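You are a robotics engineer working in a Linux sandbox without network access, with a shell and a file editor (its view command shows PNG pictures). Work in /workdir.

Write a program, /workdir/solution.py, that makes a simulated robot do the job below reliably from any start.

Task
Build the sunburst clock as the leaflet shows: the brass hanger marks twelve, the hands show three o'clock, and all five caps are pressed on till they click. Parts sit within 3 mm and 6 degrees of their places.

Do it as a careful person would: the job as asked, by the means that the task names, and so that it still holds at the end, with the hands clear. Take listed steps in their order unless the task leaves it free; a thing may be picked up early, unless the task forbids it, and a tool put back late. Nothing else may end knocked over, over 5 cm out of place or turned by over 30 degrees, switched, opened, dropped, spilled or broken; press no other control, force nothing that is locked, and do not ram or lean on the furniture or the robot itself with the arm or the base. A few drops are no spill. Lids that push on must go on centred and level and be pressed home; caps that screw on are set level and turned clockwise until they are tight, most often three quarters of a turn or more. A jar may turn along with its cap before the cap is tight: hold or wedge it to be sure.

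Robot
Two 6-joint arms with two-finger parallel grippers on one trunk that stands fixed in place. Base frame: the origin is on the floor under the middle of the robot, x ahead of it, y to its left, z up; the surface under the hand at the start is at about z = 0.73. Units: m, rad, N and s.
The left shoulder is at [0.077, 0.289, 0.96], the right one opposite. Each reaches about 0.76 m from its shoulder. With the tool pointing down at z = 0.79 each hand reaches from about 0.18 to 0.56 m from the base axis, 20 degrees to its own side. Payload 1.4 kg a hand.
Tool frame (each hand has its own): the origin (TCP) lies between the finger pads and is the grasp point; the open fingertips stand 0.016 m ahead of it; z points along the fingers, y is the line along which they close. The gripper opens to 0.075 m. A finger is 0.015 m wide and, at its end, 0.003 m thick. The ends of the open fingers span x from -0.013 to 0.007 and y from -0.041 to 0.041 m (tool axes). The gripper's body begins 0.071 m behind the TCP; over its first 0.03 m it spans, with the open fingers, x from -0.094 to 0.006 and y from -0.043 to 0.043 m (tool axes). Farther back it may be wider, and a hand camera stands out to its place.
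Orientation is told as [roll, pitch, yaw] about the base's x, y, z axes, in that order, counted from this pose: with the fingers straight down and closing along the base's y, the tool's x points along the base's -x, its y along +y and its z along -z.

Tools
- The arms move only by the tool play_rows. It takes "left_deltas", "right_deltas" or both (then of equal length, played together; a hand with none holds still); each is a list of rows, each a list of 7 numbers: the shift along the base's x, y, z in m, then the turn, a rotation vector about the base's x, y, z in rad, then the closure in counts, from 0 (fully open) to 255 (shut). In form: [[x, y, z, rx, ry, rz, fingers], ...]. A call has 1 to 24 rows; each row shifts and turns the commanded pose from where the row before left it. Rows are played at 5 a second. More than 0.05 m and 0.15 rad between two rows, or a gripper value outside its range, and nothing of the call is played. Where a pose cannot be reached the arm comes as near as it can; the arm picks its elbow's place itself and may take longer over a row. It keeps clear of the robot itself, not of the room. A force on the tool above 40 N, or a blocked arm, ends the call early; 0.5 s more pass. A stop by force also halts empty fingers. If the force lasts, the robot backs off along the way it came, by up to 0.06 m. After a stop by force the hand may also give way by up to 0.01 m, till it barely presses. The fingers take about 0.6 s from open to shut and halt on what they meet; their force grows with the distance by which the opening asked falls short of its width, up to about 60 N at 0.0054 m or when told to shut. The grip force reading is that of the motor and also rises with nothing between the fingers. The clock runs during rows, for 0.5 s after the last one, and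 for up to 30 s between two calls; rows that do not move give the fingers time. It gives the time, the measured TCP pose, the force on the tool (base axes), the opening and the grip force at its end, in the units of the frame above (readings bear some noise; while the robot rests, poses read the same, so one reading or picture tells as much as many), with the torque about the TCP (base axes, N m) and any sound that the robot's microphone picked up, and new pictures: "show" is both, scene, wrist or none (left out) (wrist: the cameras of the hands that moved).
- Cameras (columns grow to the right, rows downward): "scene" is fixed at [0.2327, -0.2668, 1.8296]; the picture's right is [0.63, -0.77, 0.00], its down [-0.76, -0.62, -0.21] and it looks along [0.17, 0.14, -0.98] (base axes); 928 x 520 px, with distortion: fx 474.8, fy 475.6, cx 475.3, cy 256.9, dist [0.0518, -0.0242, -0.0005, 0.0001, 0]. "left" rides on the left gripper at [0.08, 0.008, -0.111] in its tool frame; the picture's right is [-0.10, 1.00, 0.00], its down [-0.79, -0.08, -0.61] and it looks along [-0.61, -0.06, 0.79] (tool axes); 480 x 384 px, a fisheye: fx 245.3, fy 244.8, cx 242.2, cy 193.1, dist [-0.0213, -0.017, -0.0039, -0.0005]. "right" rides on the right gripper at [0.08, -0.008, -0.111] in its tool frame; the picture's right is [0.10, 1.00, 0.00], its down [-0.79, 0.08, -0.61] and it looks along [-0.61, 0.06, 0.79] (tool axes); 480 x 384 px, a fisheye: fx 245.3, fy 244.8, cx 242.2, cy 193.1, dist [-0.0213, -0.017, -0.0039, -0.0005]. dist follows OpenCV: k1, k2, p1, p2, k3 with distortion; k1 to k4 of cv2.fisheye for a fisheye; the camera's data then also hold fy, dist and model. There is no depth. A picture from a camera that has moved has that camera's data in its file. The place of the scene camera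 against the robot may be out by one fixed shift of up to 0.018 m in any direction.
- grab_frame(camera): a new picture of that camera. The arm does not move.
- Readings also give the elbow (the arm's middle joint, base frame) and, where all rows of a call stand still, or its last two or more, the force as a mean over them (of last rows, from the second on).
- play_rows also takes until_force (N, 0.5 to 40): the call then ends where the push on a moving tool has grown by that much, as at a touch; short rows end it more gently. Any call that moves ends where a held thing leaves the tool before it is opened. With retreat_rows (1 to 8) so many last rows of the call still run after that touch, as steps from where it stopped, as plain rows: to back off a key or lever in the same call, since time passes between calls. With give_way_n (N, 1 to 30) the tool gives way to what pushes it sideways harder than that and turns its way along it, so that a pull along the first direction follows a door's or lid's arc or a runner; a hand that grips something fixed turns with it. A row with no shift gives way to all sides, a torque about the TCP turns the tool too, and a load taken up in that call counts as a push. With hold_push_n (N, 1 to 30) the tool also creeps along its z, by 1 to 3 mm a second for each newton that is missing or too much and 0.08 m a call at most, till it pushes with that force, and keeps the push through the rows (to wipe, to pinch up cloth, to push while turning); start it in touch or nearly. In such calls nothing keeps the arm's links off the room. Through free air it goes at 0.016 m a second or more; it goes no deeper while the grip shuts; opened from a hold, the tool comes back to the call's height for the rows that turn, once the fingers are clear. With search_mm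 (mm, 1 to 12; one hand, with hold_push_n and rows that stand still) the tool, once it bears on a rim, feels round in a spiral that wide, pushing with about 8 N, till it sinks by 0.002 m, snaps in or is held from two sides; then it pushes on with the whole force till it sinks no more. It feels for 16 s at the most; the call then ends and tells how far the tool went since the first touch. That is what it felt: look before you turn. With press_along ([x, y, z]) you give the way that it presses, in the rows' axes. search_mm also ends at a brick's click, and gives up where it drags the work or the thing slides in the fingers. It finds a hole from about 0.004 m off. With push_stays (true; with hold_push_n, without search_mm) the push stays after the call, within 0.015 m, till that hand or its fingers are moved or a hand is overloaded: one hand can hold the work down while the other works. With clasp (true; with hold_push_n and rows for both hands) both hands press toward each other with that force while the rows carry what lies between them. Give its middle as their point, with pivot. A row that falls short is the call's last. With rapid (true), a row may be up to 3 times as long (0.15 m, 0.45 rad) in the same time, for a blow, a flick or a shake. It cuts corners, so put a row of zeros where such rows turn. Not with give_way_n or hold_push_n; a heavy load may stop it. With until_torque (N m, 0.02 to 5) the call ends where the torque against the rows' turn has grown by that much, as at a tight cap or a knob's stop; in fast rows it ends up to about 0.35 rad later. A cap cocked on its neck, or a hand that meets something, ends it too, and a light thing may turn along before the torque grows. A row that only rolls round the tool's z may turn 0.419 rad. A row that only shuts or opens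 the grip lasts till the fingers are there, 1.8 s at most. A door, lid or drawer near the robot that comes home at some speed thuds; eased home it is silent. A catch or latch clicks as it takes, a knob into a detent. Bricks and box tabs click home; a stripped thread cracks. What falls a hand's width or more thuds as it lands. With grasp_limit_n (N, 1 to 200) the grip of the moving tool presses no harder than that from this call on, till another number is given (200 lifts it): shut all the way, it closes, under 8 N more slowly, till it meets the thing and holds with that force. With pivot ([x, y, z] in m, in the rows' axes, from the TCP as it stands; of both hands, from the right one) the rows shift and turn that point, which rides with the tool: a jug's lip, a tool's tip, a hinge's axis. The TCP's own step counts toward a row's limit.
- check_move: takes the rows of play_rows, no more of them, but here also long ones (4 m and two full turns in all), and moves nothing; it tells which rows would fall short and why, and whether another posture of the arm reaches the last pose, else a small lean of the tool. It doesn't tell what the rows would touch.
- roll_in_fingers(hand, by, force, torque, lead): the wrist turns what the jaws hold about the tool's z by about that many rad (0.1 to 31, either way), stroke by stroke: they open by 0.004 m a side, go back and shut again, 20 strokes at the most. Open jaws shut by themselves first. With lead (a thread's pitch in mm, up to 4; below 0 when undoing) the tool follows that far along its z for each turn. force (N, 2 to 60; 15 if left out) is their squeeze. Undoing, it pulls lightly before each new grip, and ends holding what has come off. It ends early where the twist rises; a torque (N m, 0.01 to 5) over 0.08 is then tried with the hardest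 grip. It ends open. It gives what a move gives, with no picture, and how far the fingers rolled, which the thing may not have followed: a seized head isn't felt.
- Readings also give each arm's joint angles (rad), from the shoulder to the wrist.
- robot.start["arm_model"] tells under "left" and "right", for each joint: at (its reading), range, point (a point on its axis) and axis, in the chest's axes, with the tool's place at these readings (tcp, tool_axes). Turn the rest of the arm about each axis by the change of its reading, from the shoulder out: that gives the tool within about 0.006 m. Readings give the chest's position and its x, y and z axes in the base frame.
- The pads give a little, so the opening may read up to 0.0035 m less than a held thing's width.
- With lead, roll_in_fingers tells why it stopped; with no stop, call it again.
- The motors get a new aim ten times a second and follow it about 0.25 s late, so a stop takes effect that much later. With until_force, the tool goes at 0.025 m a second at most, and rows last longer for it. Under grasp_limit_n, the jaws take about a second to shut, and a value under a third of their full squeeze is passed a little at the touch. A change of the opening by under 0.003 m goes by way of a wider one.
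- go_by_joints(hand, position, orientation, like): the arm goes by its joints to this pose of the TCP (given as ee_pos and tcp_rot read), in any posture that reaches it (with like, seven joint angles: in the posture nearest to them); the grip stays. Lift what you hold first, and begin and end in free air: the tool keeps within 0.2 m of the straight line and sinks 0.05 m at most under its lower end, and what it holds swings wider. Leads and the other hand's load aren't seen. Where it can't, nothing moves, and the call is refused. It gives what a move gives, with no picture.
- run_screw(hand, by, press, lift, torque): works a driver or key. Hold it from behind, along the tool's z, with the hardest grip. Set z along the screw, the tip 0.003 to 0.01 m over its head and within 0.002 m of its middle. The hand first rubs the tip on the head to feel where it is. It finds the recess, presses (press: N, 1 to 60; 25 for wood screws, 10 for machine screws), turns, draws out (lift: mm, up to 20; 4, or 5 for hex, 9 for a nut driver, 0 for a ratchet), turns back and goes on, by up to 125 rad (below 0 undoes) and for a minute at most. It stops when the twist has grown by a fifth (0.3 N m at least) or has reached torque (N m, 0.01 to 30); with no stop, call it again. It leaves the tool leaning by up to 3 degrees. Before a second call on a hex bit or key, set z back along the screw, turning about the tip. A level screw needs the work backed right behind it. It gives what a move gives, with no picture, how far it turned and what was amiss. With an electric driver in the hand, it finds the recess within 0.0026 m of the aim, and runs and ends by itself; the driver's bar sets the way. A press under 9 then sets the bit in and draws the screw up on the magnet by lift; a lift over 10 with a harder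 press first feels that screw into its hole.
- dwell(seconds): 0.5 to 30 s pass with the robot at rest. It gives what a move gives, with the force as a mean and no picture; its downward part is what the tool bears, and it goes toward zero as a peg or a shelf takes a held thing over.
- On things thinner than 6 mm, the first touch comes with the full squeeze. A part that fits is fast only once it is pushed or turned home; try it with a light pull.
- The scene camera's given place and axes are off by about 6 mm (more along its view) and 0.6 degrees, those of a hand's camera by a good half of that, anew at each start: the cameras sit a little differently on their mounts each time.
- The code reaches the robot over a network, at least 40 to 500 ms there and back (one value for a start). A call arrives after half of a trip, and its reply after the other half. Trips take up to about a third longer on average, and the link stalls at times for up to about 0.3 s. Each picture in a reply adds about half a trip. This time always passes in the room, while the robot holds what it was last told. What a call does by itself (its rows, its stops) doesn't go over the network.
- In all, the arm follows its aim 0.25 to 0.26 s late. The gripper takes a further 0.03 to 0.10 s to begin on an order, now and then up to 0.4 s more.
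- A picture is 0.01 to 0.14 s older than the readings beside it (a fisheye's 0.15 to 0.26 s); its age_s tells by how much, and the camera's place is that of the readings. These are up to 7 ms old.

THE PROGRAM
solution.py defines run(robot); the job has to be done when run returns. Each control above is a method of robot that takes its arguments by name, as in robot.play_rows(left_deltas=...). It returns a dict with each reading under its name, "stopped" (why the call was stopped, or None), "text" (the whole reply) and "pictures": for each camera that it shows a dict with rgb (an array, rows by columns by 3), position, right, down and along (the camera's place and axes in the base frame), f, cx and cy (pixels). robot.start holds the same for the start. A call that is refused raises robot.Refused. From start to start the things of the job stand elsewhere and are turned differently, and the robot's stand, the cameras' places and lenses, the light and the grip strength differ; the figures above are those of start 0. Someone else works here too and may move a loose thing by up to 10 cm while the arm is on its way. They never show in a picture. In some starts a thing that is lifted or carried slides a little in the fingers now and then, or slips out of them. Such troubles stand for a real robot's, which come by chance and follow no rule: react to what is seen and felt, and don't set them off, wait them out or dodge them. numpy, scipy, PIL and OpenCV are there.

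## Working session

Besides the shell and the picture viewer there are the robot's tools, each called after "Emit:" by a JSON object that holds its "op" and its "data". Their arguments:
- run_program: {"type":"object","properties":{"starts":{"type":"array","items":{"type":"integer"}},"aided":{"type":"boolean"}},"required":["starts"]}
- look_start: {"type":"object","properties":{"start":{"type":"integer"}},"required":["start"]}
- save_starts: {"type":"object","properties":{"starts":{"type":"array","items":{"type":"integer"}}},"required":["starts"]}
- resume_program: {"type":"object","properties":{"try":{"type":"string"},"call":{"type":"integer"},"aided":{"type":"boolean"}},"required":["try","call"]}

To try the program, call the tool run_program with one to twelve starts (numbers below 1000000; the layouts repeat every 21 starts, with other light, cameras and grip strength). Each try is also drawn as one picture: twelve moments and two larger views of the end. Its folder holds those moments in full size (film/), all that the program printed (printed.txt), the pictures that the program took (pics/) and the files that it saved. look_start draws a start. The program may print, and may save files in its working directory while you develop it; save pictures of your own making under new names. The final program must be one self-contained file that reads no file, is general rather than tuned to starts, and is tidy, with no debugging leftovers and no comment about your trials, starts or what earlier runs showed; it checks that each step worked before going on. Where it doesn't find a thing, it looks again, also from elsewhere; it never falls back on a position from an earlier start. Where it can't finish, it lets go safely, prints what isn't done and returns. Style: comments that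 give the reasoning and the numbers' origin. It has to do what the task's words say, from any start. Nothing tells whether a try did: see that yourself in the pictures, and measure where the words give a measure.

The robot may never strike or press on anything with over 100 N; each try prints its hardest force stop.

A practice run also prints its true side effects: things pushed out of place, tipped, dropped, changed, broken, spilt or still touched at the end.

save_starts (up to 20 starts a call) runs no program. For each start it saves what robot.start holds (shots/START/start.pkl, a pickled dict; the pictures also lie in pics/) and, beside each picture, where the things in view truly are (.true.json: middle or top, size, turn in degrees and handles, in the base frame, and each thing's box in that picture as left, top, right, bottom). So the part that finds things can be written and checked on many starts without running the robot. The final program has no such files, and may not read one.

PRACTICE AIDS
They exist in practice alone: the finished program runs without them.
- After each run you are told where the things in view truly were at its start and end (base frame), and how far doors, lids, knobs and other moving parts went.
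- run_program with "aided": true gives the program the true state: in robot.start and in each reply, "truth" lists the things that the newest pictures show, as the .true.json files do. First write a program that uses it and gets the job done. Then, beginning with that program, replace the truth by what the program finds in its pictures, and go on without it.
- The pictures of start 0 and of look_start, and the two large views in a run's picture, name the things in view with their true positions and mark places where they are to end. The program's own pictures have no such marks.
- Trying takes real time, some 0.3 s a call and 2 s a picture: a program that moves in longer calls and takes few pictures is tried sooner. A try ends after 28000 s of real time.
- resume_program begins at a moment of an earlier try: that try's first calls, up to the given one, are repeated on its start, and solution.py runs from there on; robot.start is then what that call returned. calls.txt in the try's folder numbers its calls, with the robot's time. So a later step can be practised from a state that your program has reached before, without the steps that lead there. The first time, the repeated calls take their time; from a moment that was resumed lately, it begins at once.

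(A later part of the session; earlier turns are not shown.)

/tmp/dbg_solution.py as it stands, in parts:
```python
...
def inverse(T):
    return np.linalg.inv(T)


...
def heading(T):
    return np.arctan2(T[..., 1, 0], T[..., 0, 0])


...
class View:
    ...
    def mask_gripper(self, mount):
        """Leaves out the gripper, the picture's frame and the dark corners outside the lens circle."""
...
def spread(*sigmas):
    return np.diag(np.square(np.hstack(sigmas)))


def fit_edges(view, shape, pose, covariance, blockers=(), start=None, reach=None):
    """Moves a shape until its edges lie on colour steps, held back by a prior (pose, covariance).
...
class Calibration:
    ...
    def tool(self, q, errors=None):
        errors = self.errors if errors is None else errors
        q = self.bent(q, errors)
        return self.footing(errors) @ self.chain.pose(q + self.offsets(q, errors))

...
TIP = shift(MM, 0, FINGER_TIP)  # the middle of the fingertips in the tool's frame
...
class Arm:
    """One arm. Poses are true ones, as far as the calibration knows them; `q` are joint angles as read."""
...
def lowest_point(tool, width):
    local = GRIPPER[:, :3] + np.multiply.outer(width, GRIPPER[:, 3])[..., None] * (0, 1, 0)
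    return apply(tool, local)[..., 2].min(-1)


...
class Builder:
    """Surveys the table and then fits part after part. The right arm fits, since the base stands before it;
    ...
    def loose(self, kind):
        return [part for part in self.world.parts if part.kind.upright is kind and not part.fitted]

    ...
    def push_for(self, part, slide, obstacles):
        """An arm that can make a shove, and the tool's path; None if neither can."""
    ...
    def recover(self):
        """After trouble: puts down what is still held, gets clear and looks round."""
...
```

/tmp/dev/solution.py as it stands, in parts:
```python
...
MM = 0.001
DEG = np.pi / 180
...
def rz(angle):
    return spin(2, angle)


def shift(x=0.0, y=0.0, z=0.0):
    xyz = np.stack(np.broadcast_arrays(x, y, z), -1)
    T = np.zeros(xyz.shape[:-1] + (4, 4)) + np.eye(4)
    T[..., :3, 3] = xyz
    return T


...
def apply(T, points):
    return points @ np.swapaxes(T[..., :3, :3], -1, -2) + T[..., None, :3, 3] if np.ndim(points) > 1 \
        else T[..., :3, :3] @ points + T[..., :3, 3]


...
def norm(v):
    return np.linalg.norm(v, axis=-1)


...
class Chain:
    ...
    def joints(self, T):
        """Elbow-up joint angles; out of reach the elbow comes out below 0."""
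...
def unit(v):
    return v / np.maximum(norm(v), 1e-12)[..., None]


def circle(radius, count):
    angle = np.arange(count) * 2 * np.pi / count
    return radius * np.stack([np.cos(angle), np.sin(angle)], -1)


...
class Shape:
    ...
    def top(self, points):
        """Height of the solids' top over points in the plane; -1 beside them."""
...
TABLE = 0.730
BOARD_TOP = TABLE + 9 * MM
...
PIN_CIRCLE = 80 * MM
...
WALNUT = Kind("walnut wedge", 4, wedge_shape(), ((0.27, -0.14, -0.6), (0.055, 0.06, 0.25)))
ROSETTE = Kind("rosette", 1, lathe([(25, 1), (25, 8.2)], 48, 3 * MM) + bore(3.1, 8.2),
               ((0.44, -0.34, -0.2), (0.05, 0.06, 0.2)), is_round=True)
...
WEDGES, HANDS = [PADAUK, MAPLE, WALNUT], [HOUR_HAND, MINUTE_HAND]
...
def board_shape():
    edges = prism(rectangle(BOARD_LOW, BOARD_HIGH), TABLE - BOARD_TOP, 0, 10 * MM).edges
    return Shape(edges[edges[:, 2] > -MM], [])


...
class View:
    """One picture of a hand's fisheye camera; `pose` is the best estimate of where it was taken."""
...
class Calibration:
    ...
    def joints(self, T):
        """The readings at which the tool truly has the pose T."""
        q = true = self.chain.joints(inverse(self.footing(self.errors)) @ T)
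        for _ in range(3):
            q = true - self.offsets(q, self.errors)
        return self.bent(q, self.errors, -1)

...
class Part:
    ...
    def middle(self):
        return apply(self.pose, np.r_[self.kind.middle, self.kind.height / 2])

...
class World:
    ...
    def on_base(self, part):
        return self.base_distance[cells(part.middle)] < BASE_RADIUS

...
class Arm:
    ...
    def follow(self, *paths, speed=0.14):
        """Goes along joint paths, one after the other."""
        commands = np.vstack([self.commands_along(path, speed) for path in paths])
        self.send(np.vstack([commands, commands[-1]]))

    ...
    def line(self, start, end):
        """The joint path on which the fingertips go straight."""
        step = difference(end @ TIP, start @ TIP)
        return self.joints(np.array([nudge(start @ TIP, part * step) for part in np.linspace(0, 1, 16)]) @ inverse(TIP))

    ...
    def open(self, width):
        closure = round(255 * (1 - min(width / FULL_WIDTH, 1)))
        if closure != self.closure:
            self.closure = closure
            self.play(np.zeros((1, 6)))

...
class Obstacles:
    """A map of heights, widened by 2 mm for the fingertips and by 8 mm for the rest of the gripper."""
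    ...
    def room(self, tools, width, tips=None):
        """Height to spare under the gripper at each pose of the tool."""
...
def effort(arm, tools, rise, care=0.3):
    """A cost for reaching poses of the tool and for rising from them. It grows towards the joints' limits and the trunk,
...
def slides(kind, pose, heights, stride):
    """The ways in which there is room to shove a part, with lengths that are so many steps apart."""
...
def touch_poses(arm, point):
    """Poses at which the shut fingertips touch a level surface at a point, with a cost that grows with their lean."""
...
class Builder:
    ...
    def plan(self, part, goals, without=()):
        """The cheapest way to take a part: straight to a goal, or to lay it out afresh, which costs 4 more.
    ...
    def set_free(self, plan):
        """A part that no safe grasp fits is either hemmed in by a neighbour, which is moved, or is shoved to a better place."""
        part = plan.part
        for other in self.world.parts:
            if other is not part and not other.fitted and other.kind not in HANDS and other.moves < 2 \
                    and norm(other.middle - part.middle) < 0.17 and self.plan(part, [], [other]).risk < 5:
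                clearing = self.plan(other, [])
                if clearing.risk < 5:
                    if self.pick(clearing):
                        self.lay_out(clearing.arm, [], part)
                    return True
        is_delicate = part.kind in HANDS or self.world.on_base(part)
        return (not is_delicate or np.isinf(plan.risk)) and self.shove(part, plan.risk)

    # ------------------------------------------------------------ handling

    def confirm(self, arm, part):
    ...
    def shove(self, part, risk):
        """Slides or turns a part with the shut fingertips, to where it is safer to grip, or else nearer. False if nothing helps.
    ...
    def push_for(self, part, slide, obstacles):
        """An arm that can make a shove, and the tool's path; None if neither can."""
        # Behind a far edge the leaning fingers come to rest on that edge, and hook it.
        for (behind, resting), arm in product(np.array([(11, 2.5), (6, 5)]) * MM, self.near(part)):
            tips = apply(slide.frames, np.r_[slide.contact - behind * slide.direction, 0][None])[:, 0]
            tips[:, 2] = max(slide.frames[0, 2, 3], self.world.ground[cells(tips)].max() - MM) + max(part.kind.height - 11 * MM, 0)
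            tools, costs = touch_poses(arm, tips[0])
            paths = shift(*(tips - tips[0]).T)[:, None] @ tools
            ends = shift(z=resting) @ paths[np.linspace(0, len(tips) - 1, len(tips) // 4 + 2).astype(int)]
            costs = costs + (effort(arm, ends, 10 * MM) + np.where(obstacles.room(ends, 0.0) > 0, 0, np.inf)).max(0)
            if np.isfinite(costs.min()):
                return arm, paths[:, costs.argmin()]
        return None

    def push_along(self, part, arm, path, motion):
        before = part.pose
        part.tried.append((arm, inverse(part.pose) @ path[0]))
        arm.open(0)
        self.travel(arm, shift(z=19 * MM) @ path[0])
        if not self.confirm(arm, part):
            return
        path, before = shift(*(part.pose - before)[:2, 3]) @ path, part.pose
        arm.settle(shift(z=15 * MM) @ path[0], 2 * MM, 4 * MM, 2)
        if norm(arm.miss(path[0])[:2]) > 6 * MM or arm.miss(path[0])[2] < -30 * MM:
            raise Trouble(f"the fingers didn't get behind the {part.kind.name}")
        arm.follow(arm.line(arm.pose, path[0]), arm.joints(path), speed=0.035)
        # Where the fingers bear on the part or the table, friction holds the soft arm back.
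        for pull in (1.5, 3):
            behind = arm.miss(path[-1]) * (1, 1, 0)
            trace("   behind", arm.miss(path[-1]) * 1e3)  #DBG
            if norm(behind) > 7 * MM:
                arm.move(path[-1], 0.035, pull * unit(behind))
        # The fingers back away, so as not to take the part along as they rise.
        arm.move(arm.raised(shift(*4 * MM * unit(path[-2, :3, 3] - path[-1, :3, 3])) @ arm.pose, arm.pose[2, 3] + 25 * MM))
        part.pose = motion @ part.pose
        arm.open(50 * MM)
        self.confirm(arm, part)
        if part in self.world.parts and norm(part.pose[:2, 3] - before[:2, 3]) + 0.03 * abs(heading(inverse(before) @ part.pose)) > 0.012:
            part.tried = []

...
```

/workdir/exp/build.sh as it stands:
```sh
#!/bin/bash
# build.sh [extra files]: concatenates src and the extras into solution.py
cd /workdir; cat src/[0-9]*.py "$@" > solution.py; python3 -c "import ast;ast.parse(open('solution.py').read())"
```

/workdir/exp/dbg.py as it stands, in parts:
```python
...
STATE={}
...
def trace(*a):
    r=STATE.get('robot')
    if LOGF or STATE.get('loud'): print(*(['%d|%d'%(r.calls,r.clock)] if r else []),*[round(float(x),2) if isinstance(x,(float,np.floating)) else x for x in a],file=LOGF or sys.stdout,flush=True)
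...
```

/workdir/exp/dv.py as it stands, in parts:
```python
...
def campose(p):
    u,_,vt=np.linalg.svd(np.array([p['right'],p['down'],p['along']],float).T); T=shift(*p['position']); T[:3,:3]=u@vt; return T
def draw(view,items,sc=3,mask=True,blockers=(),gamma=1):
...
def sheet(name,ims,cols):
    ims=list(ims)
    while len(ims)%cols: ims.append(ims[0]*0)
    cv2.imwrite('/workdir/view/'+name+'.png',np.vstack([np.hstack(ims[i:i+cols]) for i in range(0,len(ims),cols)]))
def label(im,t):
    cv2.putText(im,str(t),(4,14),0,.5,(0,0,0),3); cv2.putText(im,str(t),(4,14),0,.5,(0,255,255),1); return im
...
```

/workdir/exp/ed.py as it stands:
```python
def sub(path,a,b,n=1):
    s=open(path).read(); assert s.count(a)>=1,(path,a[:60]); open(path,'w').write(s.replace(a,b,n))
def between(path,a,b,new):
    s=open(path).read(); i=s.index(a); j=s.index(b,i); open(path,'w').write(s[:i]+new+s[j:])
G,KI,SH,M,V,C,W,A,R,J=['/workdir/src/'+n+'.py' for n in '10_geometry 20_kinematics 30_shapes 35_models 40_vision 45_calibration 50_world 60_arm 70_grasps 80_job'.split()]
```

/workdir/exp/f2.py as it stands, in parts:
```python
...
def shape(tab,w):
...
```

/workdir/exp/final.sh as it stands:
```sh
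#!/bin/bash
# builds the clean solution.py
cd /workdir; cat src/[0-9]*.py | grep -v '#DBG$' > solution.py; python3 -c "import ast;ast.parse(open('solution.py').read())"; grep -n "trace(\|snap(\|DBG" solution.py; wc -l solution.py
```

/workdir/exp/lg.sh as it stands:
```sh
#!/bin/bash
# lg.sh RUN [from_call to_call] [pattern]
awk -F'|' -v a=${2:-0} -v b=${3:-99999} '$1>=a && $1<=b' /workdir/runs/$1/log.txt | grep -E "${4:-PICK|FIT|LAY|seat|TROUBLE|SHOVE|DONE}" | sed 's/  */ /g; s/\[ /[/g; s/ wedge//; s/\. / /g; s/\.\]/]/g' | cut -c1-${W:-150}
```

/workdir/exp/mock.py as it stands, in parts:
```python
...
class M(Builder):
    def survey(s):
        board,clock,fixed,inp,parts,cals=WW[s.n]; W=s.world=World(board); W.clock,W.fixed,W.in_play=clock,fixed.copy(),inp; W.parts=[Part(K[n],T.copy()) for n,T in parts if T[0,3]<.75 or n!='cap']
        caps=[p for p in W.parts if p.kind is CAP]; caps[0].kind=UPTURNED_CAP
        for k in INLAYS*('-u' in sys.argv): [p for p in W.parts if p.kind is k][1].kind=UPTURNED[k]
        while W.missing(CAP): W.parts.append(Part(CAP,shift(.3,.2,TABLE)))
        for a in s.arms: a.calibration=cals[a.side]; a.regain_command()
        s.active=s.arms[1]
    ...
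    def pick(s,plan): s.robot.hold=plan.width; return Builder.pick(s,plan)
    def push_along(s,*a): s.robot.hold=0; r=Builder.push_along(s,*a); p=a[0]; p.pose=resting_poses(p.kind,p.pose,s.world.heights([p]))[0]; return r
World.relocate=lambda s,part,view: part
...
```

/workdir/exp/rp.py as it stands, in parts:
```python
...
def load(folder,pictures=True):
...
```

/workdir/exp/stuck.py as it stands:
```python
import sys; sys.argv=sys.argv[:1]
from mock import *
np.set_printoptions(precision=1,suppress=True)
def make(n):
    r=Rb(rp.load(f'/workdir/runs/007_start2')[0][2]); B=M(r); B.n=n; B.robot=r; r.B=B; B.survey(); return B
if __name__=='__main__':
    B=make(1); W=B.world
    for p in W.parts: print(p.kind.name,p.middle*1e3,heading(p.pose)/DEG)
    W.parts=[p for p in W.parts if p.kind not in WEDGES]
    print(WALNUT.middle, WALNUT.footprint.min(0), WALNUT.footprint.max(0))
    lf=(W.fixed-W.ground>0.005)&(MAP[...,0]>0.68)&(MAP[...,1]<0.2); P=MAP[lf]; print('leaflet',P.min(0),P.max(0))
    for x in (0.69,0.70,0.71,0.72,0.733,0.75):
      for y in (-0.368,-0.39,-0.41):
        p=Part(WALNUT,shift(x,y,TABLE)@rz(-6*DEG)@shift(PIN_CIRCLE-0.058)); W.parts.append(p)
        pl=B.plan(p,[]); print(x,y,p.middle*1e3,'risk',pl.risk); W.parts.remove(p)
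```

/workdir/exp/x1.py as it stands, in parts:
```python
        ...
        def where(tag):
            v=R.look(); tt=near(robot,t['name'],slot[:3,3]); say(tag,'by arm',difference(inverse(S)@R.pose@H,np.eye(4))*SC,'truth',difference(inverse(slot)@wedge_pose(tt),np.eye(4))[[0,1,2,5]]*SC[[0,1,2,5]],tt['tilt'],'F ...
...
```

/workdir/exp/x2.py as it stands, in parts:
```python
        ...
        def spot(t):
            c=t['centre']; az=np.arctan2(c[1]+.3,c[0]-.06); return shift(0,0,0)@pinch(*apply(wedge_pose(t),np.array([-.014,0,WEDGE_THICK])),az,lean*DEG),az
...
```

```bash
cd /workdir && PYTHONPATH=exp python3 - <<'E'
from ed import *
sub(J,'''        is_delicate = part.kind in HANDS or self.world.on_base(part)
        return (not is_delicate or np.isinf(plan.risk)) and self.shove(part, plan.risk)
''','''        is_delicate = part.kind in HANDS or self.world.on_base(part)
        if np.isinf(plan.risk):
            return self.shove(part, plan.risk) or not is_delicate and self.drag(part)
        return not is_delicate and self.shove(part, plan.risk)
''')
sub(J,'''            tools, costs = touch_poses(arm, tips[0])
            paths = shift(*(tips - tips[0]).T)[:, None] @ tools
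            ends = shift(z=resting) @ paths[np.linspace(0, len(tips) - 1, len(tips) // 4 + 2).astype(int)]
            costs = costs + (effort(arm, ends, 10 * MM) + np.where(obstacles.room(ends, 0.0) > 0, 0, np.inf)).max(0)
            if np.isfinite(costs.min()):
                return arm, paths[:, costs.argmin()]
        return None

    def push_along(self, part, arm, path, motion):
''','''            cost, path = tip_path(arm, tips, resting, obstacles)
            if np.isfinite(cost):
                return arm, path
        return None

    def drag(self, part):
        """Where the fingertips can't get behind a part, they bear on its flat top and draw it nearer. False if that can't be done."""
        kind, heights = part.kind, self.world.heights([part])
        obstacles, arm = Obstacles(heights), min(self.arms, key=lambda arm: norm(part.middle[:2] - arm.chain.root[:2]))
        # The fingertips come down within about 4 mm of their aim.
        spots = [spot for spot in kind.tops[::7] if kind.shape.top(spot[:2] + circle(4.5 * MM, 8)).min() > kind.height - 0.5 * MM]
        moves = [slide.frames[:, :3, 3] - slide.frames[0, :3, 3] for slide in slides(kind, part.pose, heights, 2) if not slide.is_turn]
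        inward = unit(arm.chain.root[:2] - part.middle[:2])
        for move in sorted((move for move in moves if move[-1, :2] @ inward > 0.01), key=lambda move: -move[-1, :2] @ inward):
            options = [tip_path(arm, apply(part.pose, spot) + move, 0.0, obstacles) for spot in spots]
            costs = [cost + 60 * norm(spot[:2] - kind.middle) for spot, (cost, _) in zip(spots, options)]
            if np.isfinite(min(costs, default=np.inf)):
                trace("DRAG", kind.name, part.middle * 1e3, arm.side, move[-1] * 1e3, spots[np.argmin(costs)] * 1e3, min(costs))  #DBG
                self.push_along(part, arm, options[np.argmin(costs)][1], shift(*move[-1]), press=3)
                return True
        return False

    def push_along(self, part, arm, path, motion, press=0):
        """Takes the shut fingertips along a path that gives a part a motion; they may press down with so many newtons."""
''')
sub(J,'''        arm.follow(arm.line(arm.pose, path[0]), arm.joints(path), speed=0.035)
''','''        if press:
            for pose in (path[0], path[-1]):
                arm.move(pose, 0.025, (0, 0, -press))
        else:
            arm.follow(arm.line(arm.pose, path[0]), arm.joints(path), speed=0.035)
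''')
sub(J,"arm.move(path[-1], 0.035, pull * unit(behind))","arm.move(path[-1], 0.035, pull * unit(behind) - (0, 0, press))")
open(R,'a').write('''

def tip_path(arm, tips, resting, obstacles):
    """The cost of taking the shut fingertips along a line, or so much above it, and the tool's path for that."""
    tools, costs = touch_poses(arm, tips[0])
    paths = shift(*(tips - tips[0]).T)[:, None] @ tools
    ends = shift(z=resting) @ paths[np.linspace(0, len(tips) - 1, len(tips) // 4 + 2).astype(int)]
    costs = costs + (effort(arm, ends, 10 * MM) + np.where(obstacles.room(ends, 0.0) > 0, 0, np.inf)).max(0)
    return costs.min(), paths[:, costs.argmin()]
''')
print(R)
E
cat src/[0-9]*.py exp/dbg.py > /tmp/dev/solution.py; cd exp; cat > stuck2.py <<'E'
from stuck import *
def tr(*a):
    if a[0] in('SHOVE','DRAG'): print('    ',*[round(float(x),2) if isinstance(x,(float,np.floating)) else x for x in a])
S.trace=tr
B=make(1); W=B.world
W.parts=[p for p in W.parts if p.kind not in WEDGES]
for x,y,a in ((0.724,-0.368,-6),(0.71,-0.39,-6),(0.71,-0.42,90),(0.72,-0.45,180),(0.74,-0.42,0),(0.70,-0.52,-20),(0.72,-0.52,-20)):
    p=Part(WALNUT,shift(x,y,TABLE)@rz(a*DEG)@shift(PIN_CIRCLE-0.058)); W.parts.append(p)
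    for _ in range(4):
        t=time.process_time(); pl=B.plan(p,[]); print(x,y,a,p.middle*1e3,'risk',pl.risk)
        if pl.risk<6 or not B.set_free(pl): break
    print('  cpu',time.process_time()-t); W.parts.remove(p)
E
time OMP_NUM_THREADS=1 python3 stuck2.py
```

```text
/workdir/src/70_grasps.py
0.724 -0.368 -6 [ 733.3 -369.   736.5] risk inf
     SHOVE walnut wedge [ 733.3 -369.   736.5] right risk inf cost 2.83 [ 0.1 -4.3 14.6] [-20.6  34.3   0. ]
0.724 -0.368 -6 [ 730.4 -380.7  784.6] risk inf
     SHOVE walnut wedge [ 730.4 -380.7  784.6] right risk inf cost 1.68 [-36.1  60.    0. ]
0.724 -0.368 -6 [ 692.3 -314.7  747.8] risk 0.9931971427338866
  cpu 0.031462477999999905
0.71 -0.39 -6 [ 719.3 -391.   736.5] risk inf
     DRAG walnut wedge [ 719.3 -391.   736.5] right [-46.6 -37.8   0. ] [-12.    1.5  13.1] 2.06Traceback (most recent call last):
  File "/workdir/exp/stuck2.py", line 11, in <module>
    if pl.risk<6 or not B.set_free(pl): break
                        ~~~~~~~~~~^^^^
  File "/tmp/dev/solution.py", line 1783, in set_free
    return self.shove(part, plan.risk) or not is_delicate and self.drag(part)
                                                              ~~~~~~~~~^^^^^^
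  File "/tmp/dev/solution.py", line 1965, in drag
    self.push_along(part, arm, options[np.argmin(costs)][1], shift(*move[-1]), press=3)
    ~~~~~~~~~~~~~~~^^^^^^^^^^^^^^^^^^^^^^^^^^^^^^^^^^^^^^^^^^^^^^^^^^^^^^^^^^^^^^^^^^^^
TypeError: M.push_along() got an unexpected keyword argument 'press'

real	0m15.334s
user	0m14.899s
sys	0m0.420s
```

```bash
cd /workdir/exp && sed -i 's/def push_along(s,\*a): s.robot.hold=0; r=Builder.push_along(s,\*a)/def push_along(s,*a,**k): s.robot.hold=0; r=Builder.push_along(s,*a,**k)/' mock.py && time OMP_NUM_THREADS=1 python3 stuck2.py; cat > dragtest.py <<'E'

# ---- development only: pushes a far wedge further out and drags it back
def truth_near(part):
    t=min((t for t in STATE['robot'].truth if 'wedge' in t['name']),key=lambda t:norm(np.array(t['centre'])-part.middle))
    return np.array(t['centre'])*1e3,t['yaw']
def build(self):
    self.survey()
    far=lambda p:min(norm(p.middle[:2]-a.chain.root[:2]) for a in self.arms)
    part=max((p for p in self.world.parts if p.kind in WEDGES),key=far); kind=part.kind
    try:
        heights=self.world.heights([part]); obstacles=Obstacles(heights)
        for slide in sorted((s for s in slides(kind,part.pose,heights,2) if not s.is_turn and len(s.frames)<11),key=lambda s:-far(Part(kind,s.frames[-1]))):
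            push=self.push_for(part,slide,obstacles)
            if push: self.push_along(part,*push,slide.frames[-1]@inverse(slide.frames[0])); break
    except Trouble as t:
        trace('TROUBLE',t); self.recover()
    place=part.middle
    for n in range(2):
        part=min(self.loose(kind),key=lambda p:norm(p.middle-place))
        try:
            trace('BEFORE',*truth_near(part),'risk',self.plan(part,[]).risk,'far',far(part))
            trace('DRAGGED',self.drag(part)); trace('AFTER',*truth_near(part),'seen',part.middle*1e3,part in self.world.parts,'risk',self.plan(part,[]).risk)
        except Trouble as t:
            trace('TROUBLE',t); self.recover()
        place=part.middle
Builder.build=build
E
cd .. && exp/build.sh exp/dbg.py exp/dragtest.py exp/rec.py
```

```text
0.724 -0.368 -6 [ 733.3 -369.   736.5] risk inf
     SHOVE walnut wedge [ 733.3 -369.   736.5] right risk inf cost 2.83 [ 0.1 -4.3 14.6] [-20.6  34.3   0. ]
0.724 -0.368 -6 [ 730.4 -380.7  784.6] risk inf
     SHOVE walnut wedge [ 730.4 -380.7  784.6] right risk inf cost 1.68 [-36.1  60.    0. ]
0.724 -0.368 -6 [ 692.3 -314.7  747.8] risk 0.9931971427338866
  cpu 0.03014979800000006
0.71 -0.39 -6 [ 719.3 -391.   736.5] risk inf
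     DRAG walnut wedge [ 719.3 -391.   736.5] right [-46.6 -37.8   0. ] [-12.    1.5  13.1] 2.06
0.71 -0.39 -6 [ 673.4 -428.8  740. ] risk 7.935639493203566
     SHOVE walnut wedge [ 673.4 -428.8  740. ] right risk 7.94 cost 0.81 [-81.8 101.    0. ]
0.71 -0.39 -6 [ 590.8 -327.7  745.5] risk 0.5506761474033134
  cpu 0.03358324699999926
0.71 -0.42 90 [ 710.  -410.6  736.5] risk inf
     SHOVE walnut wedge [ 710.  -410.6  736.5] right risk inf cost 3.64 [-17.7  17.7   0. ] [-40.2 -15.5  42.1]
0.71 -0.42 90 [ 692.3 -393.   736.5] risk inf
     SHOVE walnut wedge [ 692.3 -393.   736.5] right risk inf cost 2.05 [-40.2 -15.5  42.1]
0.71 -0.42 90 [ 660.6 -405.2  736.5] risk 1.5108920247826503
  cpu 0.023421580999993807
0.72 -0.45 180 [ 710.6 -450.   736.5] risk inf
     SHOVE walnut wedge [ 710.6 -450.   736.5] right risk inf cost 1.2 [-38.9  38.9   0. ]
0.72 -0.45 180 [ 671.7 -411.1  736.5] risk 1.2057083316451482
  cpu 0.02625408999999479
0.74 -0.42 0 [ 749.4 -420.   736.5] risk inf
     DRAG walnut wedge [ 749.4 -420.   736.5] right [-73.9  30.6   0. ] [-27.    4.5  13.1] 3.48
0.74 -0.42 0 [ 675.5 -389.4  736.5] risk 1.7540971429853949
  cpu 0.022964220999995177
0.7 -0.52 -20 [ 708.8 -523.2  736.5] risk inf
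     DRAG walnut wedge [ 708.8 -523.2  736.5] right [-35.9  77.    0. ] [-24.    0.   13.1] 2.94
0.7 -0.52 -20 [ 672.9 -446.2  736.5] risk 5.771415730831415
  cpu 0.023286910999999577
0.72 -0.52 -20 [ 728.8 -523.2  736.5] risk inf
     DRAG walnut wedge [ 728.8 -523.2  736.5] right [-54.9 117.8   0. ] [-43.5  -3.   13.1] 4.08
0.72 -0.52 -20 [ 673.9 -405.4  736.5] risk 1.8539671652203376
  cpu 0.02852111899998988
real	1m8.967s
user	1m7.112s
sys	0m1.767s
```

Emit:
{"op": "run_program", "data": {"starts": [1,4,10,12], "aided": true}}

```text
start 1: the program ran to its end; ended at 162 s after 80 calls; force stops 0; side effects: none; picture: runs/031_start1/film.png
truly, at the start (base frame, m): padauk clock wedge middle [0.3, -0.105, 0.74], turned 85.0 degrees; maple clock wedge middle [0.32, -0.53, 0.745], turned -171.0 degrees; walnut clock wedge middle [0.363, 0.021, 0.746], turned -88.0 degrees; padauk clock wedge middle [0.696, -0.496, 0.737], turned 27.0 degrees; maple clock wedge middle [0.528, 0.242, 0.742], turned 66.0 degrees; walnut clock wedge middle [0.377, -0.368, 0.746], turned 0.0 degrees; padauk clock wedge middle [0.415, 0.244, 0.742], turned -71.0 degrees; maple clock wedge middle [0.503, -0.599, 0.744], turned 35.0 degrees; walnut clock wedge middle [0.508, 0.036, 0.746], turned -57.0 degrees; padauk clock wedge middle [0.377, -0.452, 0.746], turned 180.0 degrees; maple clock wedge middle [0.692, 0.127, 0.737], turned -34.0 degrees; walnut clock wedge middle [0.661, -0.362, 0.737], turned -86.0 degrees; clock rosette middle [0.647, -0.279, 0.74], turned 2.0 degrees; short hour hand middle [0.565, -0.418, 0.75], turned -90.0 degrees; long minute hand middle [0.597, -0.518, 0.75], turned -90.0 degrees; brass clock cap middle [0.612, 0.201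, 0.745], turned -155.0 degrees
truly, at the end (base frame, m): padauk clock wedge middle [0.3, -0.105, 0.74], turned 85.0 degrees; maple clock wedge middle [0.32, -0.53, 0.745], turned -171.0 degrees; walnut clock wedge middle [0.363, 0.021, 0.746], turned -88.0 degrees; padauk clock wedge middle [0.722, -0.503, 0.737], turned 39.0 degrees; maple clock wedge middle [0.528, 0.242, 0.742], turned 66.0 degrees; walnut clock wedge middle [0.377, -0.368, 0.746], turned 0.0 degrees; padauk clock wedge middle [0.415, 0.244, 0.742], turned -71.0 degrees; maple clock wedge middle [0.503, -0.599, 0.744], turned 35.0 degrees; walnut clock wedge middle [0.508, 0.036, 0.746], turned -57.0 degrees; padauk clock wedge middle [0.377, -0.452, 0.746], turned 180.0 degrees; maple clock wedge middle [0.692, 0.127, 0.737], turned -34.0 degrees; walnut clock wedge middle [0.661, -0.362, 0.737], turned -86.0 degrees; clock rosette middle [0.647, -0.279, 0.74], turned 2.0 degrees; short hour hand middle [0.565, -0.418, 0.75], turned -90.0 degrees; long minute hand middle [0.578, -0.514, 0.743], turned -83.0 degrees; brass clock cap middle [0.612, 0.201, 0.745], turned -155.0 degrees
cpu 15

start 4: the program ran to its end; ended at 168 s after 75 calls; force stops 0; side effects: none; picture: runs/031_start4/film.png
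truly, at the start (base frame, m): padauk clock wedge middle [0.648, 0.117, 0.742], turned 146.0 degrees; maple clock wedge middle [0.409, -0.458, 0.746], turned -125.0 degrees; walnut clock wedge middle [0.667, -0.033, 0.737], turned 89.0 degrees; padauk clock wedge middle [0.676, -0.478, 0.737], turned -49.0 degrees; maple clock wedge middle [0.464, -0.014, 0.746], turned -15.0 degrees; walnut clock wedge middle [0.273, -0.527, 0.737], turned 59.0 degrees; padauk clock wedge middle [0.317, 0.068, 0.746], turned 17.0 degrees; maple clock wedge middle [0.267, -0.358, 0.737], turned -79.0 degrees; walnut clock wedge middle [0.297, 0.208, 0.74], turned -64.0 degrees; padauk clock wedge middle [0.415, -0.627, 0.742], turned 69.0 degrees; maple clock wedge middle [0.483, 0.072, 0.746], turned 0.0 degrees; walnut clock wedge middle [0.483, -0.368, 0.746], turned 180.0 degrees; clock rosette middle [0.65, -0.145, 0.735], turned -172.0 degrees; short hour hand middle [0.565, -0.418, 0.75], turned -90.0 degrees; long minute hand middle [0.597, -0.518, 0.75], turned -90.0 degrees; brass clock cap middle [0.379, 0.223, 0.736], turned 131.0 degrees
truly, at the end (base frame, m): padauk clock wedge middle [0.648, 0.117, 0.742], turned 146.0 degrees; maple clock wedge middle [0.409, -0.458, 0.746], turned -125.0 degrees; walnut clock wedge middle [0.698, -0.021, 0.737], turned 100.0 degrees; padauk clock wedge middle [0.676, -0.478, 0.737], turned -49.0 degrees; maple clock wedge middle [0.464, -0.014, 0.746], turned -15.0 degrees; walnut clock wedge middle [0.273, -0.527, 0.737], turned 59.0 degrees; padauk clock wedge middle [0.317, 0.068, 0.746], turned 17.0 degrees; maple clock wedge middle [0.267, -0.358, 0.737], turned -79.0 degrees; walnut clock wedge middle [0.297, 0.208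, 0.74], turned -64.0 degrees; padauk clock wedge middle [0.415, -0.627, 0.742], turned 69.0 degrees; maple clock wedge middle [0.483, 0.072, 0.746], turned 0.0 degrees; walnut clock wedge middle [0.483, -0.368, 0.746], turned 180.0 degrees; clock rosette middle [0.65, -0.145, 0.735], turned -172.0 degrees; short hour hand middle [0.565, -0.418, 0.75], turned -90.0 degrees; long minute hand middle [0.597, -0.518, 0.75], turned -90.0 degrees; brass clock cap middle [0.379, 0.223, 0.736], turned 131.0 degrees
cpu 14

start 10: the program ran to its end; ended at 184 s after 89 calls; force stops 0; side effects: none; picture: runs/031_start10/film.png
truly, at the start (base frame, m): padauk clock wedge middle [0.679, 0.027, 0.737], turned -58.0 degrees; maple clock wedge middle [0.379, -0.747, 0.737], turned -18.0 degrees; walnut clock wedge middle [0.328, -0.105, 0.746], turned 103.0 degrees; padauk clock wedge middle [0.483, -0.552, 0.746], turned 0.0 degrees; maple clock wedge middle [0.483, 0.056, 0.746], turned 180.0 degrees; walnut clock wedge middle [0.281, -0.37, 0.737], turned 84.0 degrees; padauk clock wedge middle [0.316, -0.017, 0.744], turned 178.0 degrees; maple clock wedge middle [0.349, -0.646, 0.746], turned -160.0 degrees; walnut clock wedge middle [0.408, 0.19, 0.737], turned 167.0 degrees; padauk clock wedge middle [0.377, -0.552, 0.746], turned 180.0 degrees; maple clock wedge middle [0.51, -0.054, 0.746], turned 164.0 degrees; walnut clock wedge middle [0.483, -0.468, 0.746], turned 180.0 degrees; clock rosette middle [0.594, -0.139, 0.744], turned -4.0 degrees; short hour hand middle [0.565, -0.518, 0.75], turned -90.0 degrees; long minute hand middle [0.597, -0.618, 0.75], turned -90.0 degrees; brass clock cap middle [0.659, -0.094, 0.736], turned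 159.0 degrees
truly, at the end (base frame, m): padauk clock wedge middle [0.704, 0.021, 0.737], turned -67.0 degrees; maple clock wedge middle [0.379, -0.747, 0.737], turned -18.0 degrees; walnut clock wedge middle [0.328, -0.105, 0.746], turned 103.0 degrees; padauk clock wedge middle [0.483, -0.552, 0.746], turned 0.0 degrees; maple clock wedge middle [0.483, 0.056, 0.746], turned 180.0 degrees; walnut clock wedge middle [0.281, -0.37, 0.737], turned 84.0 degrees; padauk clock wedge middle [0.316, -0.017, 0.744], turned 178.0 degrees; maple clock wedge middle [0.349, -0.646, 0.746], turned -160.0 degrees; walnut clock wedge middle [0.408, 0.19, 0.737], turned 167.0 degrees; padauk clock wedge middle [0.377, -0.552, 0.746], turned 180.0 degrees; maple clock wedge middle [0.51, -0.054, 0.746], turned 164.0 degrees; walnut clock wedge middle [0.483, -0.468, 0.746], turned 180.0 degrees; clock rosette middle [0.594, -0.139, 0.744], turned -4.0 degrees; short hour hand middle [0.565, -0.518, 0.75], turned -90.0 degrees; long minute hand middle [0.597, -0.618, 0.75], turned -90.0 degrees; brass clock cap middle [0.659, -0.094, 0.736], turned 159.0 degrees
cpu 14

start 12: the program ran to its end; ended at 211 s after 89 calls; force stops 0; side effects: none; picture: runs/031_start12/film.png
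truly, at the start (base frame, m): padauk clock wedge middle [0.48, 0.248, 0.737], turned -12.0 degrees; maple clock wedge middle [0.36, -0.621, 0.746], turned -39.0 degrees; walnut clock wedge middle [0.455, -0.061, 0.746], turned 151.0 degrees; padauk clock wedge middle [0.655, -0.572, 0.737], turned -94.0 degrees; maple clock wedge middle [0.678, 0.047, 0.737], turned -85.0 degrees; walnut clock wedge middle [0.377, -0.418, 0.746], turned 0.0 degrees; padauk clock wedge middle [0.285, -0.034, 0.737], turned 74.0 degrees; maple clock wedge middle [0.478, -0.66, 0.743], turned -117.0 degrees; walnut clock wedge middle [0.335, 0.142, 0.746], turned -114.0 degrees; padauk clock wedge middle [0.377, -0.502, 0.746], turned 180.0 degrees; maple clock wedge middle [0.485, 0.076, 0.746], turned -3.0 degrees; walnut clock wedge middle [0.646, -0.456, 0.74], turned 95.0 degrees; clock rosette middle [0.67, -0.084, 0.735], turned 95.0 degrees; short hour hand middle [0.565, -0.468, 0.75], turned -90.0 degrees; long minute hand middle [0.597, -0.568, 0.75], turned -90.0 degrees; brass clock cap middle [0.62, -0.021, 0.745], turned -16.0 degrees
truly, at the end (base frame, m): padauk clock wedge middle [0.48, 0.248, 0.737], turned -12.0 degrees; maple clock wedge middle [0.36, -0.621, 0.746], turned -39.0 degrees; walnut clock wedge middle [0.455, -0.061, 0.746], turned 151.0 degrees; padauk clock wedge middle [0.655, -0.572, 0.737], turned -94.0 degrees; maple clock wedge middle [0.713, 0.042, 0.737], turned -83.0 degrees; walnut clock wedge middle [0.377, -0.418, 0.746], turned 0.0 degrees; padauk clock wedge middle [0.285, -0.034, 0.737], turned 74.0 degrees; maple clock wedge middle [0.478, -0.66, 0.743], turned -117.0 degrees; walnut clock wedge middle [0.335, 0.142, 0.746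], turned -114.0 degrees; padauk clock wedge middle [0.377, -0.502, 0.746], turned 180.0 degrees; maple clock wedge middle [0.485, 0.076, 0.746], turned -3.0 degrees; walnut clock wedge middle [0.646, -0.456, 0.74], turned 95.0 degrees; clock rosette middle [0.67, -0.084, 0.735], turned 95.0 degrees; short hour hand middle [0.565, -0.468, 0.75], turned -90.0 degrees; long minute hand middle [0.597, -0.568, 0.75], turned -90.0 degrees; brass clock cap middle [0.62, -0.021, 0.745], turned -16.0 degrees
cpu 16
```

```bash
cd /workdir; for s in 1 4 10 12; do echo "== $s"; W=190 exp/lg.sh 031_start$s 0 999 "DRAG|BEFORE|AFTER|TROUB"; done; exp/final.sh >/dev/null
```

```text
== 1
55|100 BEFORE [722 -503 737] 39.0 risk inf far 0.7
55|100 DRAG padauk [729 -494.7 738 ] right [-61.4 33.6 0 ] [-34.5 6 13.1] 4.18
67|130 DRAGGED True
67|130 AFTER [722 -503 737] 39.0 seen [667.8 -459.7 740.4] False risk 8.11
67|130 BEFORE [722 -503 737] 39.0 risk inf far 0.7
67|130 DRAG padauk [731 -495.5 735.8] right [-65.5 36.6 0 ] [-46.5 3 13.1] 4.63
80|162 DRAGGED True
80|162 AFTER [722 -503 737] 39.0 seen [663.5 -457.5 739.7] False risk 7.85
== 4
57|122 BEFORE [698 -21 737] 100.0 risk inf far 0.7
57|122 DRAG walnut [693.4 -6.2 737.8] right [-40.8 -56.9 0 ] [-12 1.5 13.1] 2.19
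67|150 DRAGGED True
67|150 AFTER [698 -21 737] 100.0 seen [651.6 -60 737.9] False risk inf
67|150 BEFORE [698 -21 737] 100.0 risk inf far 0.7
67|150 DRAG walnut [693.5 -6.7 736.9] right [-40.7 -56.9 0 ] [-12 1.5 13.1] 2.19
75|167 DRAGGED True
75|167 AFTER [698 -21 737] 100.0 seen [651.8 -62.4 737.4] False risk inf
== 10
57|112 BEFORE [704 21 737] -67.0 risk inf far 0.7
57|112 DRAG padauk [706.5 22.6 737.8] left [-46.1 105.4 0 ] [-15 -3 13.1] 2.68
74|152 DRAGGED True
74|152 AFTER [704 21 737] -67.0 seen [662 129 738.6] False risk 10.25
74|152 BEFORE [704 21 737] -67.0 risk inf far 0.71
74|152 DRAG padauk [708.8 21 736.5] left [-49 109.5 0 ] [-15 -3 13.1] 2.92
89|184 DRAGGED True
89|184 AFTER [704 21 737] -67.0 seen [658.8 133 738.7] False risk 10.4
== 12
57|122 BEFORE [712 42 737] -82.0 risk inf far 0.7
57|122 DRAG maple [709.6 50.9 738.1] left [-69 110.1 0 ] [-12 1.5 13.1] 2.2
75|170 DRAGGED True
75|170 AFTER [712 42 737] -82.0 seen [642.7 156.2 737.8] False risk inf
75|170 BEFORE [712 42 737] -82.0 risk inf far 0.7
75|170 DRAG maple [711.5 46 736.8] left [-66.9 111.5 0 ] [-15 -3 13.1] 2.33
89|210 DRAGGED True
89|210 AFTER [713 42 737] -83.0 seen [645 157.7 738 ] False risk inf
```

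```bash
cd /workdir && cp -r src /tmp/src_drag && cp /tmp/src_030/*.py src/ && exp/final.sh && cmp solution.py /tmp/solution_030.py && echo restored; cat src/[0-9]*.py exp/dbg.py > /tmp/dev/solution.py; cd exp; cat > o253.py <<'E'
from dv import *
import json
ims=[]
board=shift(.463,-.19,BOARD_TOP)
final=shift(.724,-.367,TABLE)@rz(-6*DEG)@shift(PIN_CIRCLE-0.058+0.009)
for n in (777,781,785,789):
    f=f'/workdir/runs/030_start253/pics/{n}_right'; p=json.load(open(f+'.json')); p['rgb']=cv2.imread(f+'.png')[:,:,::-1].copy()
    v=View(p,np.zeros(6),0.05); v.pose=campose(p); v.free=np.ones(p['rgb'].shape[:2],bool)
    T=v.pose; tool=T@inverse(shift(0.08,-0.008,-0.111)); 
    ims.append(label(draw(v,[(WALNUT.shape,final),(board_shape(),board),(ROSETTE.shape,shift(.648,-.279,.736))],2,mask=False),n))
sheet('o253',ims,2)
E
OMP_NUM_THREADS=1 python3 o253.py
```

```text
2175 solution.py
restored
```

View /workdir/view/o253.png

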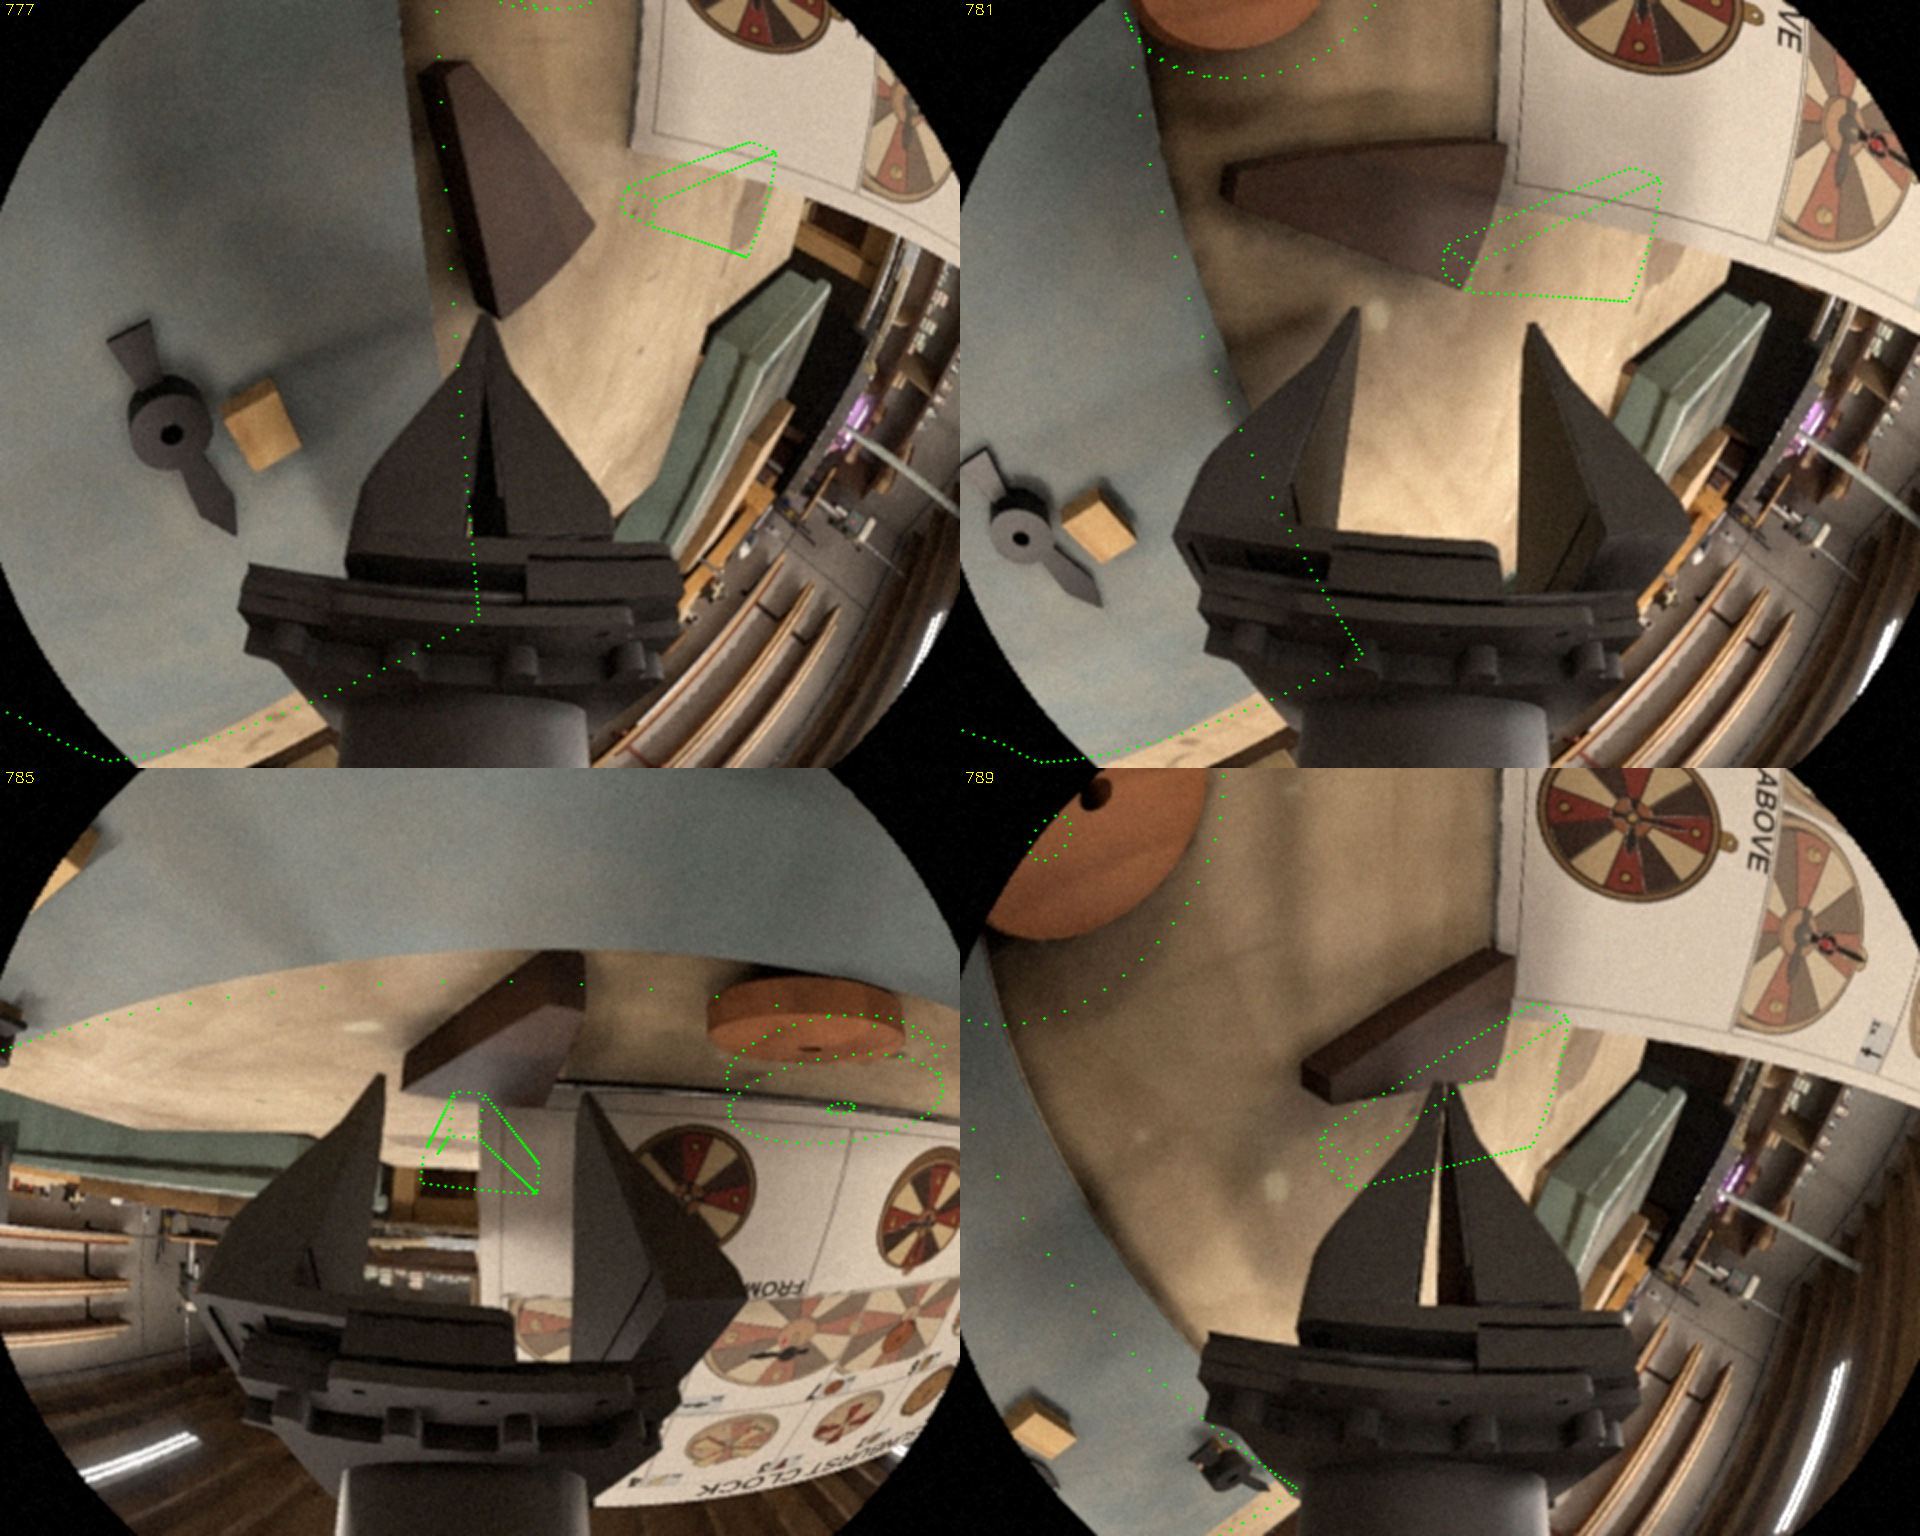

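```bash
cd /workdir/exp; cat > o253b.py <<'E'
from dv import *
import json
board=shift(.463,-.19,BOARD_TOP); ims=[]
st=rp.load('/workdir/runs/026_start1',False)[0][2]
class Rb: start=st
arm=Arm(Rb,'right'); mount=arm.calibration.mount
for n in (781,785):
    f=f'/workdir/runs/030_start253/pics/{n}_right'; p=json.load(open(f+'.json')); p['rgb']=cv2.imread(f+'.png')[:,:,::-1].copy()
    v=View(p,np.zeros(6),0.05); v.pose=campose(p); v.mask_gripper(mount)
    best=[]
    for x in (.66,.675,.69):
      for y in (-.365,-.35,-.335):
        for a in (-35,-20):
          for z in (0,.006):
            T=shift(x,y,TABLE+z)@rz(a*DEG)
            for s in (6,3,1.5): fit=fit_edges(v,WALNUT.shape,T,spread([s*MM]*3,[s*.5*DEG]*2,s*1.5*DEG),[]); T=fit.pose
            best.append(fit)
    best.sort(key=lambda f:-f.support); tool=v.pose@inverse(mount)
    for fit in best[:3]:
        loc=inverse(fit.pose)@tool
        print(n,round(fit.support,2),fit.pose[:3,3]*1e3,heading(fit.pose)/DEG,'tip in wedge frame',(loc@TIP)[:3,3]*1e3,'lowest shut',lowest_point(loc,0.0)*1e3,'read tip z',(tool@TIP)[2,3])
    ims.append(draw(v,[(WALNUT.shape,best[0].pose)],2,mask=False))
sheet('o253',ims,2)
E
OMP_NUM_THREADS=1 python3 o253b.py; awk '$1>=672 && $1<=700' ../runs/030_start253/calls.txt | tr '\n' ';'
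```

```text
781 0.32 [ 686.25 -349.43  720.15] -23.75230033037865 tip in wedge frame [ 20.53 -34.71  11.53] lowest shut 10.075513225531804 read tip z 0.7331092599144412
781 0.25 [ 679.52 -333.98  733.97] -22.896609304930774 tip in wedge frame [ 31.88 -46.34   0.17] lowest shut -1.4136456182994046 read tip z 0.7331092599144412
781 0.24 [ 672.17 -344.74  736.82] -21.21154714566325 tip in wedge frame [ 33.59 -34.29  -4.87] lowest shut -6.600635207691489 read tip z 0.7331092599144412
785 0.37 [ 676.47 -353.81  729.55] -25.68520488493958 tip in wedge frame [28.49  6.63 -1.93] lowest shut -5.793576829379994 read tip z 0.7288936077619694
785 0.34 [ 691.34 -358.02  731.18] -25.888190376011927 tip in wedge frame [13.32  4.24 -1.81] lowest shut -5.770722942448334 read tip z 0.7288936077619694
785 0.33 [ 682.5  -369.14  737.01] -26.705895565924397 tip in wedge frame [16.   18.7  -7.34] lowest shut -11.125340465983756 read tip z 0.7288936077619694
672 1191.7 s play_rows;673 1193.7 s play_rows;674 1193.8 s grab_frame;675 1195.8 s play_rows;676 1198.3 s play_rows;677 1200.3 s play_rows;678 1202.3 s play_rows;679 1202.4 s grab_frame;680 1204.5 s play_rows;681 1207.2 s play_rows;682 1209.1 s play_rows;683 1211.1 s play_rows;684 1211.2 s grab_frame;685 1212.2 s play_rows;686 1213.4 s play_rows;687 1215.0 s play_rows;688 1216.0 s play_rows;689 1216.8 s play_rows;690 1219.0 s play_rows;691 1220.0 s play_rows;692 1221.3 s play_rows;693 1224.5 s play_rows;694 1226.5 s play_rows;695 1227.9 s play_rows;696 1228.9 s play_rows;697 1229.9 s play_rows;698 1231.7 s play_rows;699 1239.1 s play_rows;700 1244.5 s play_rows;
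```

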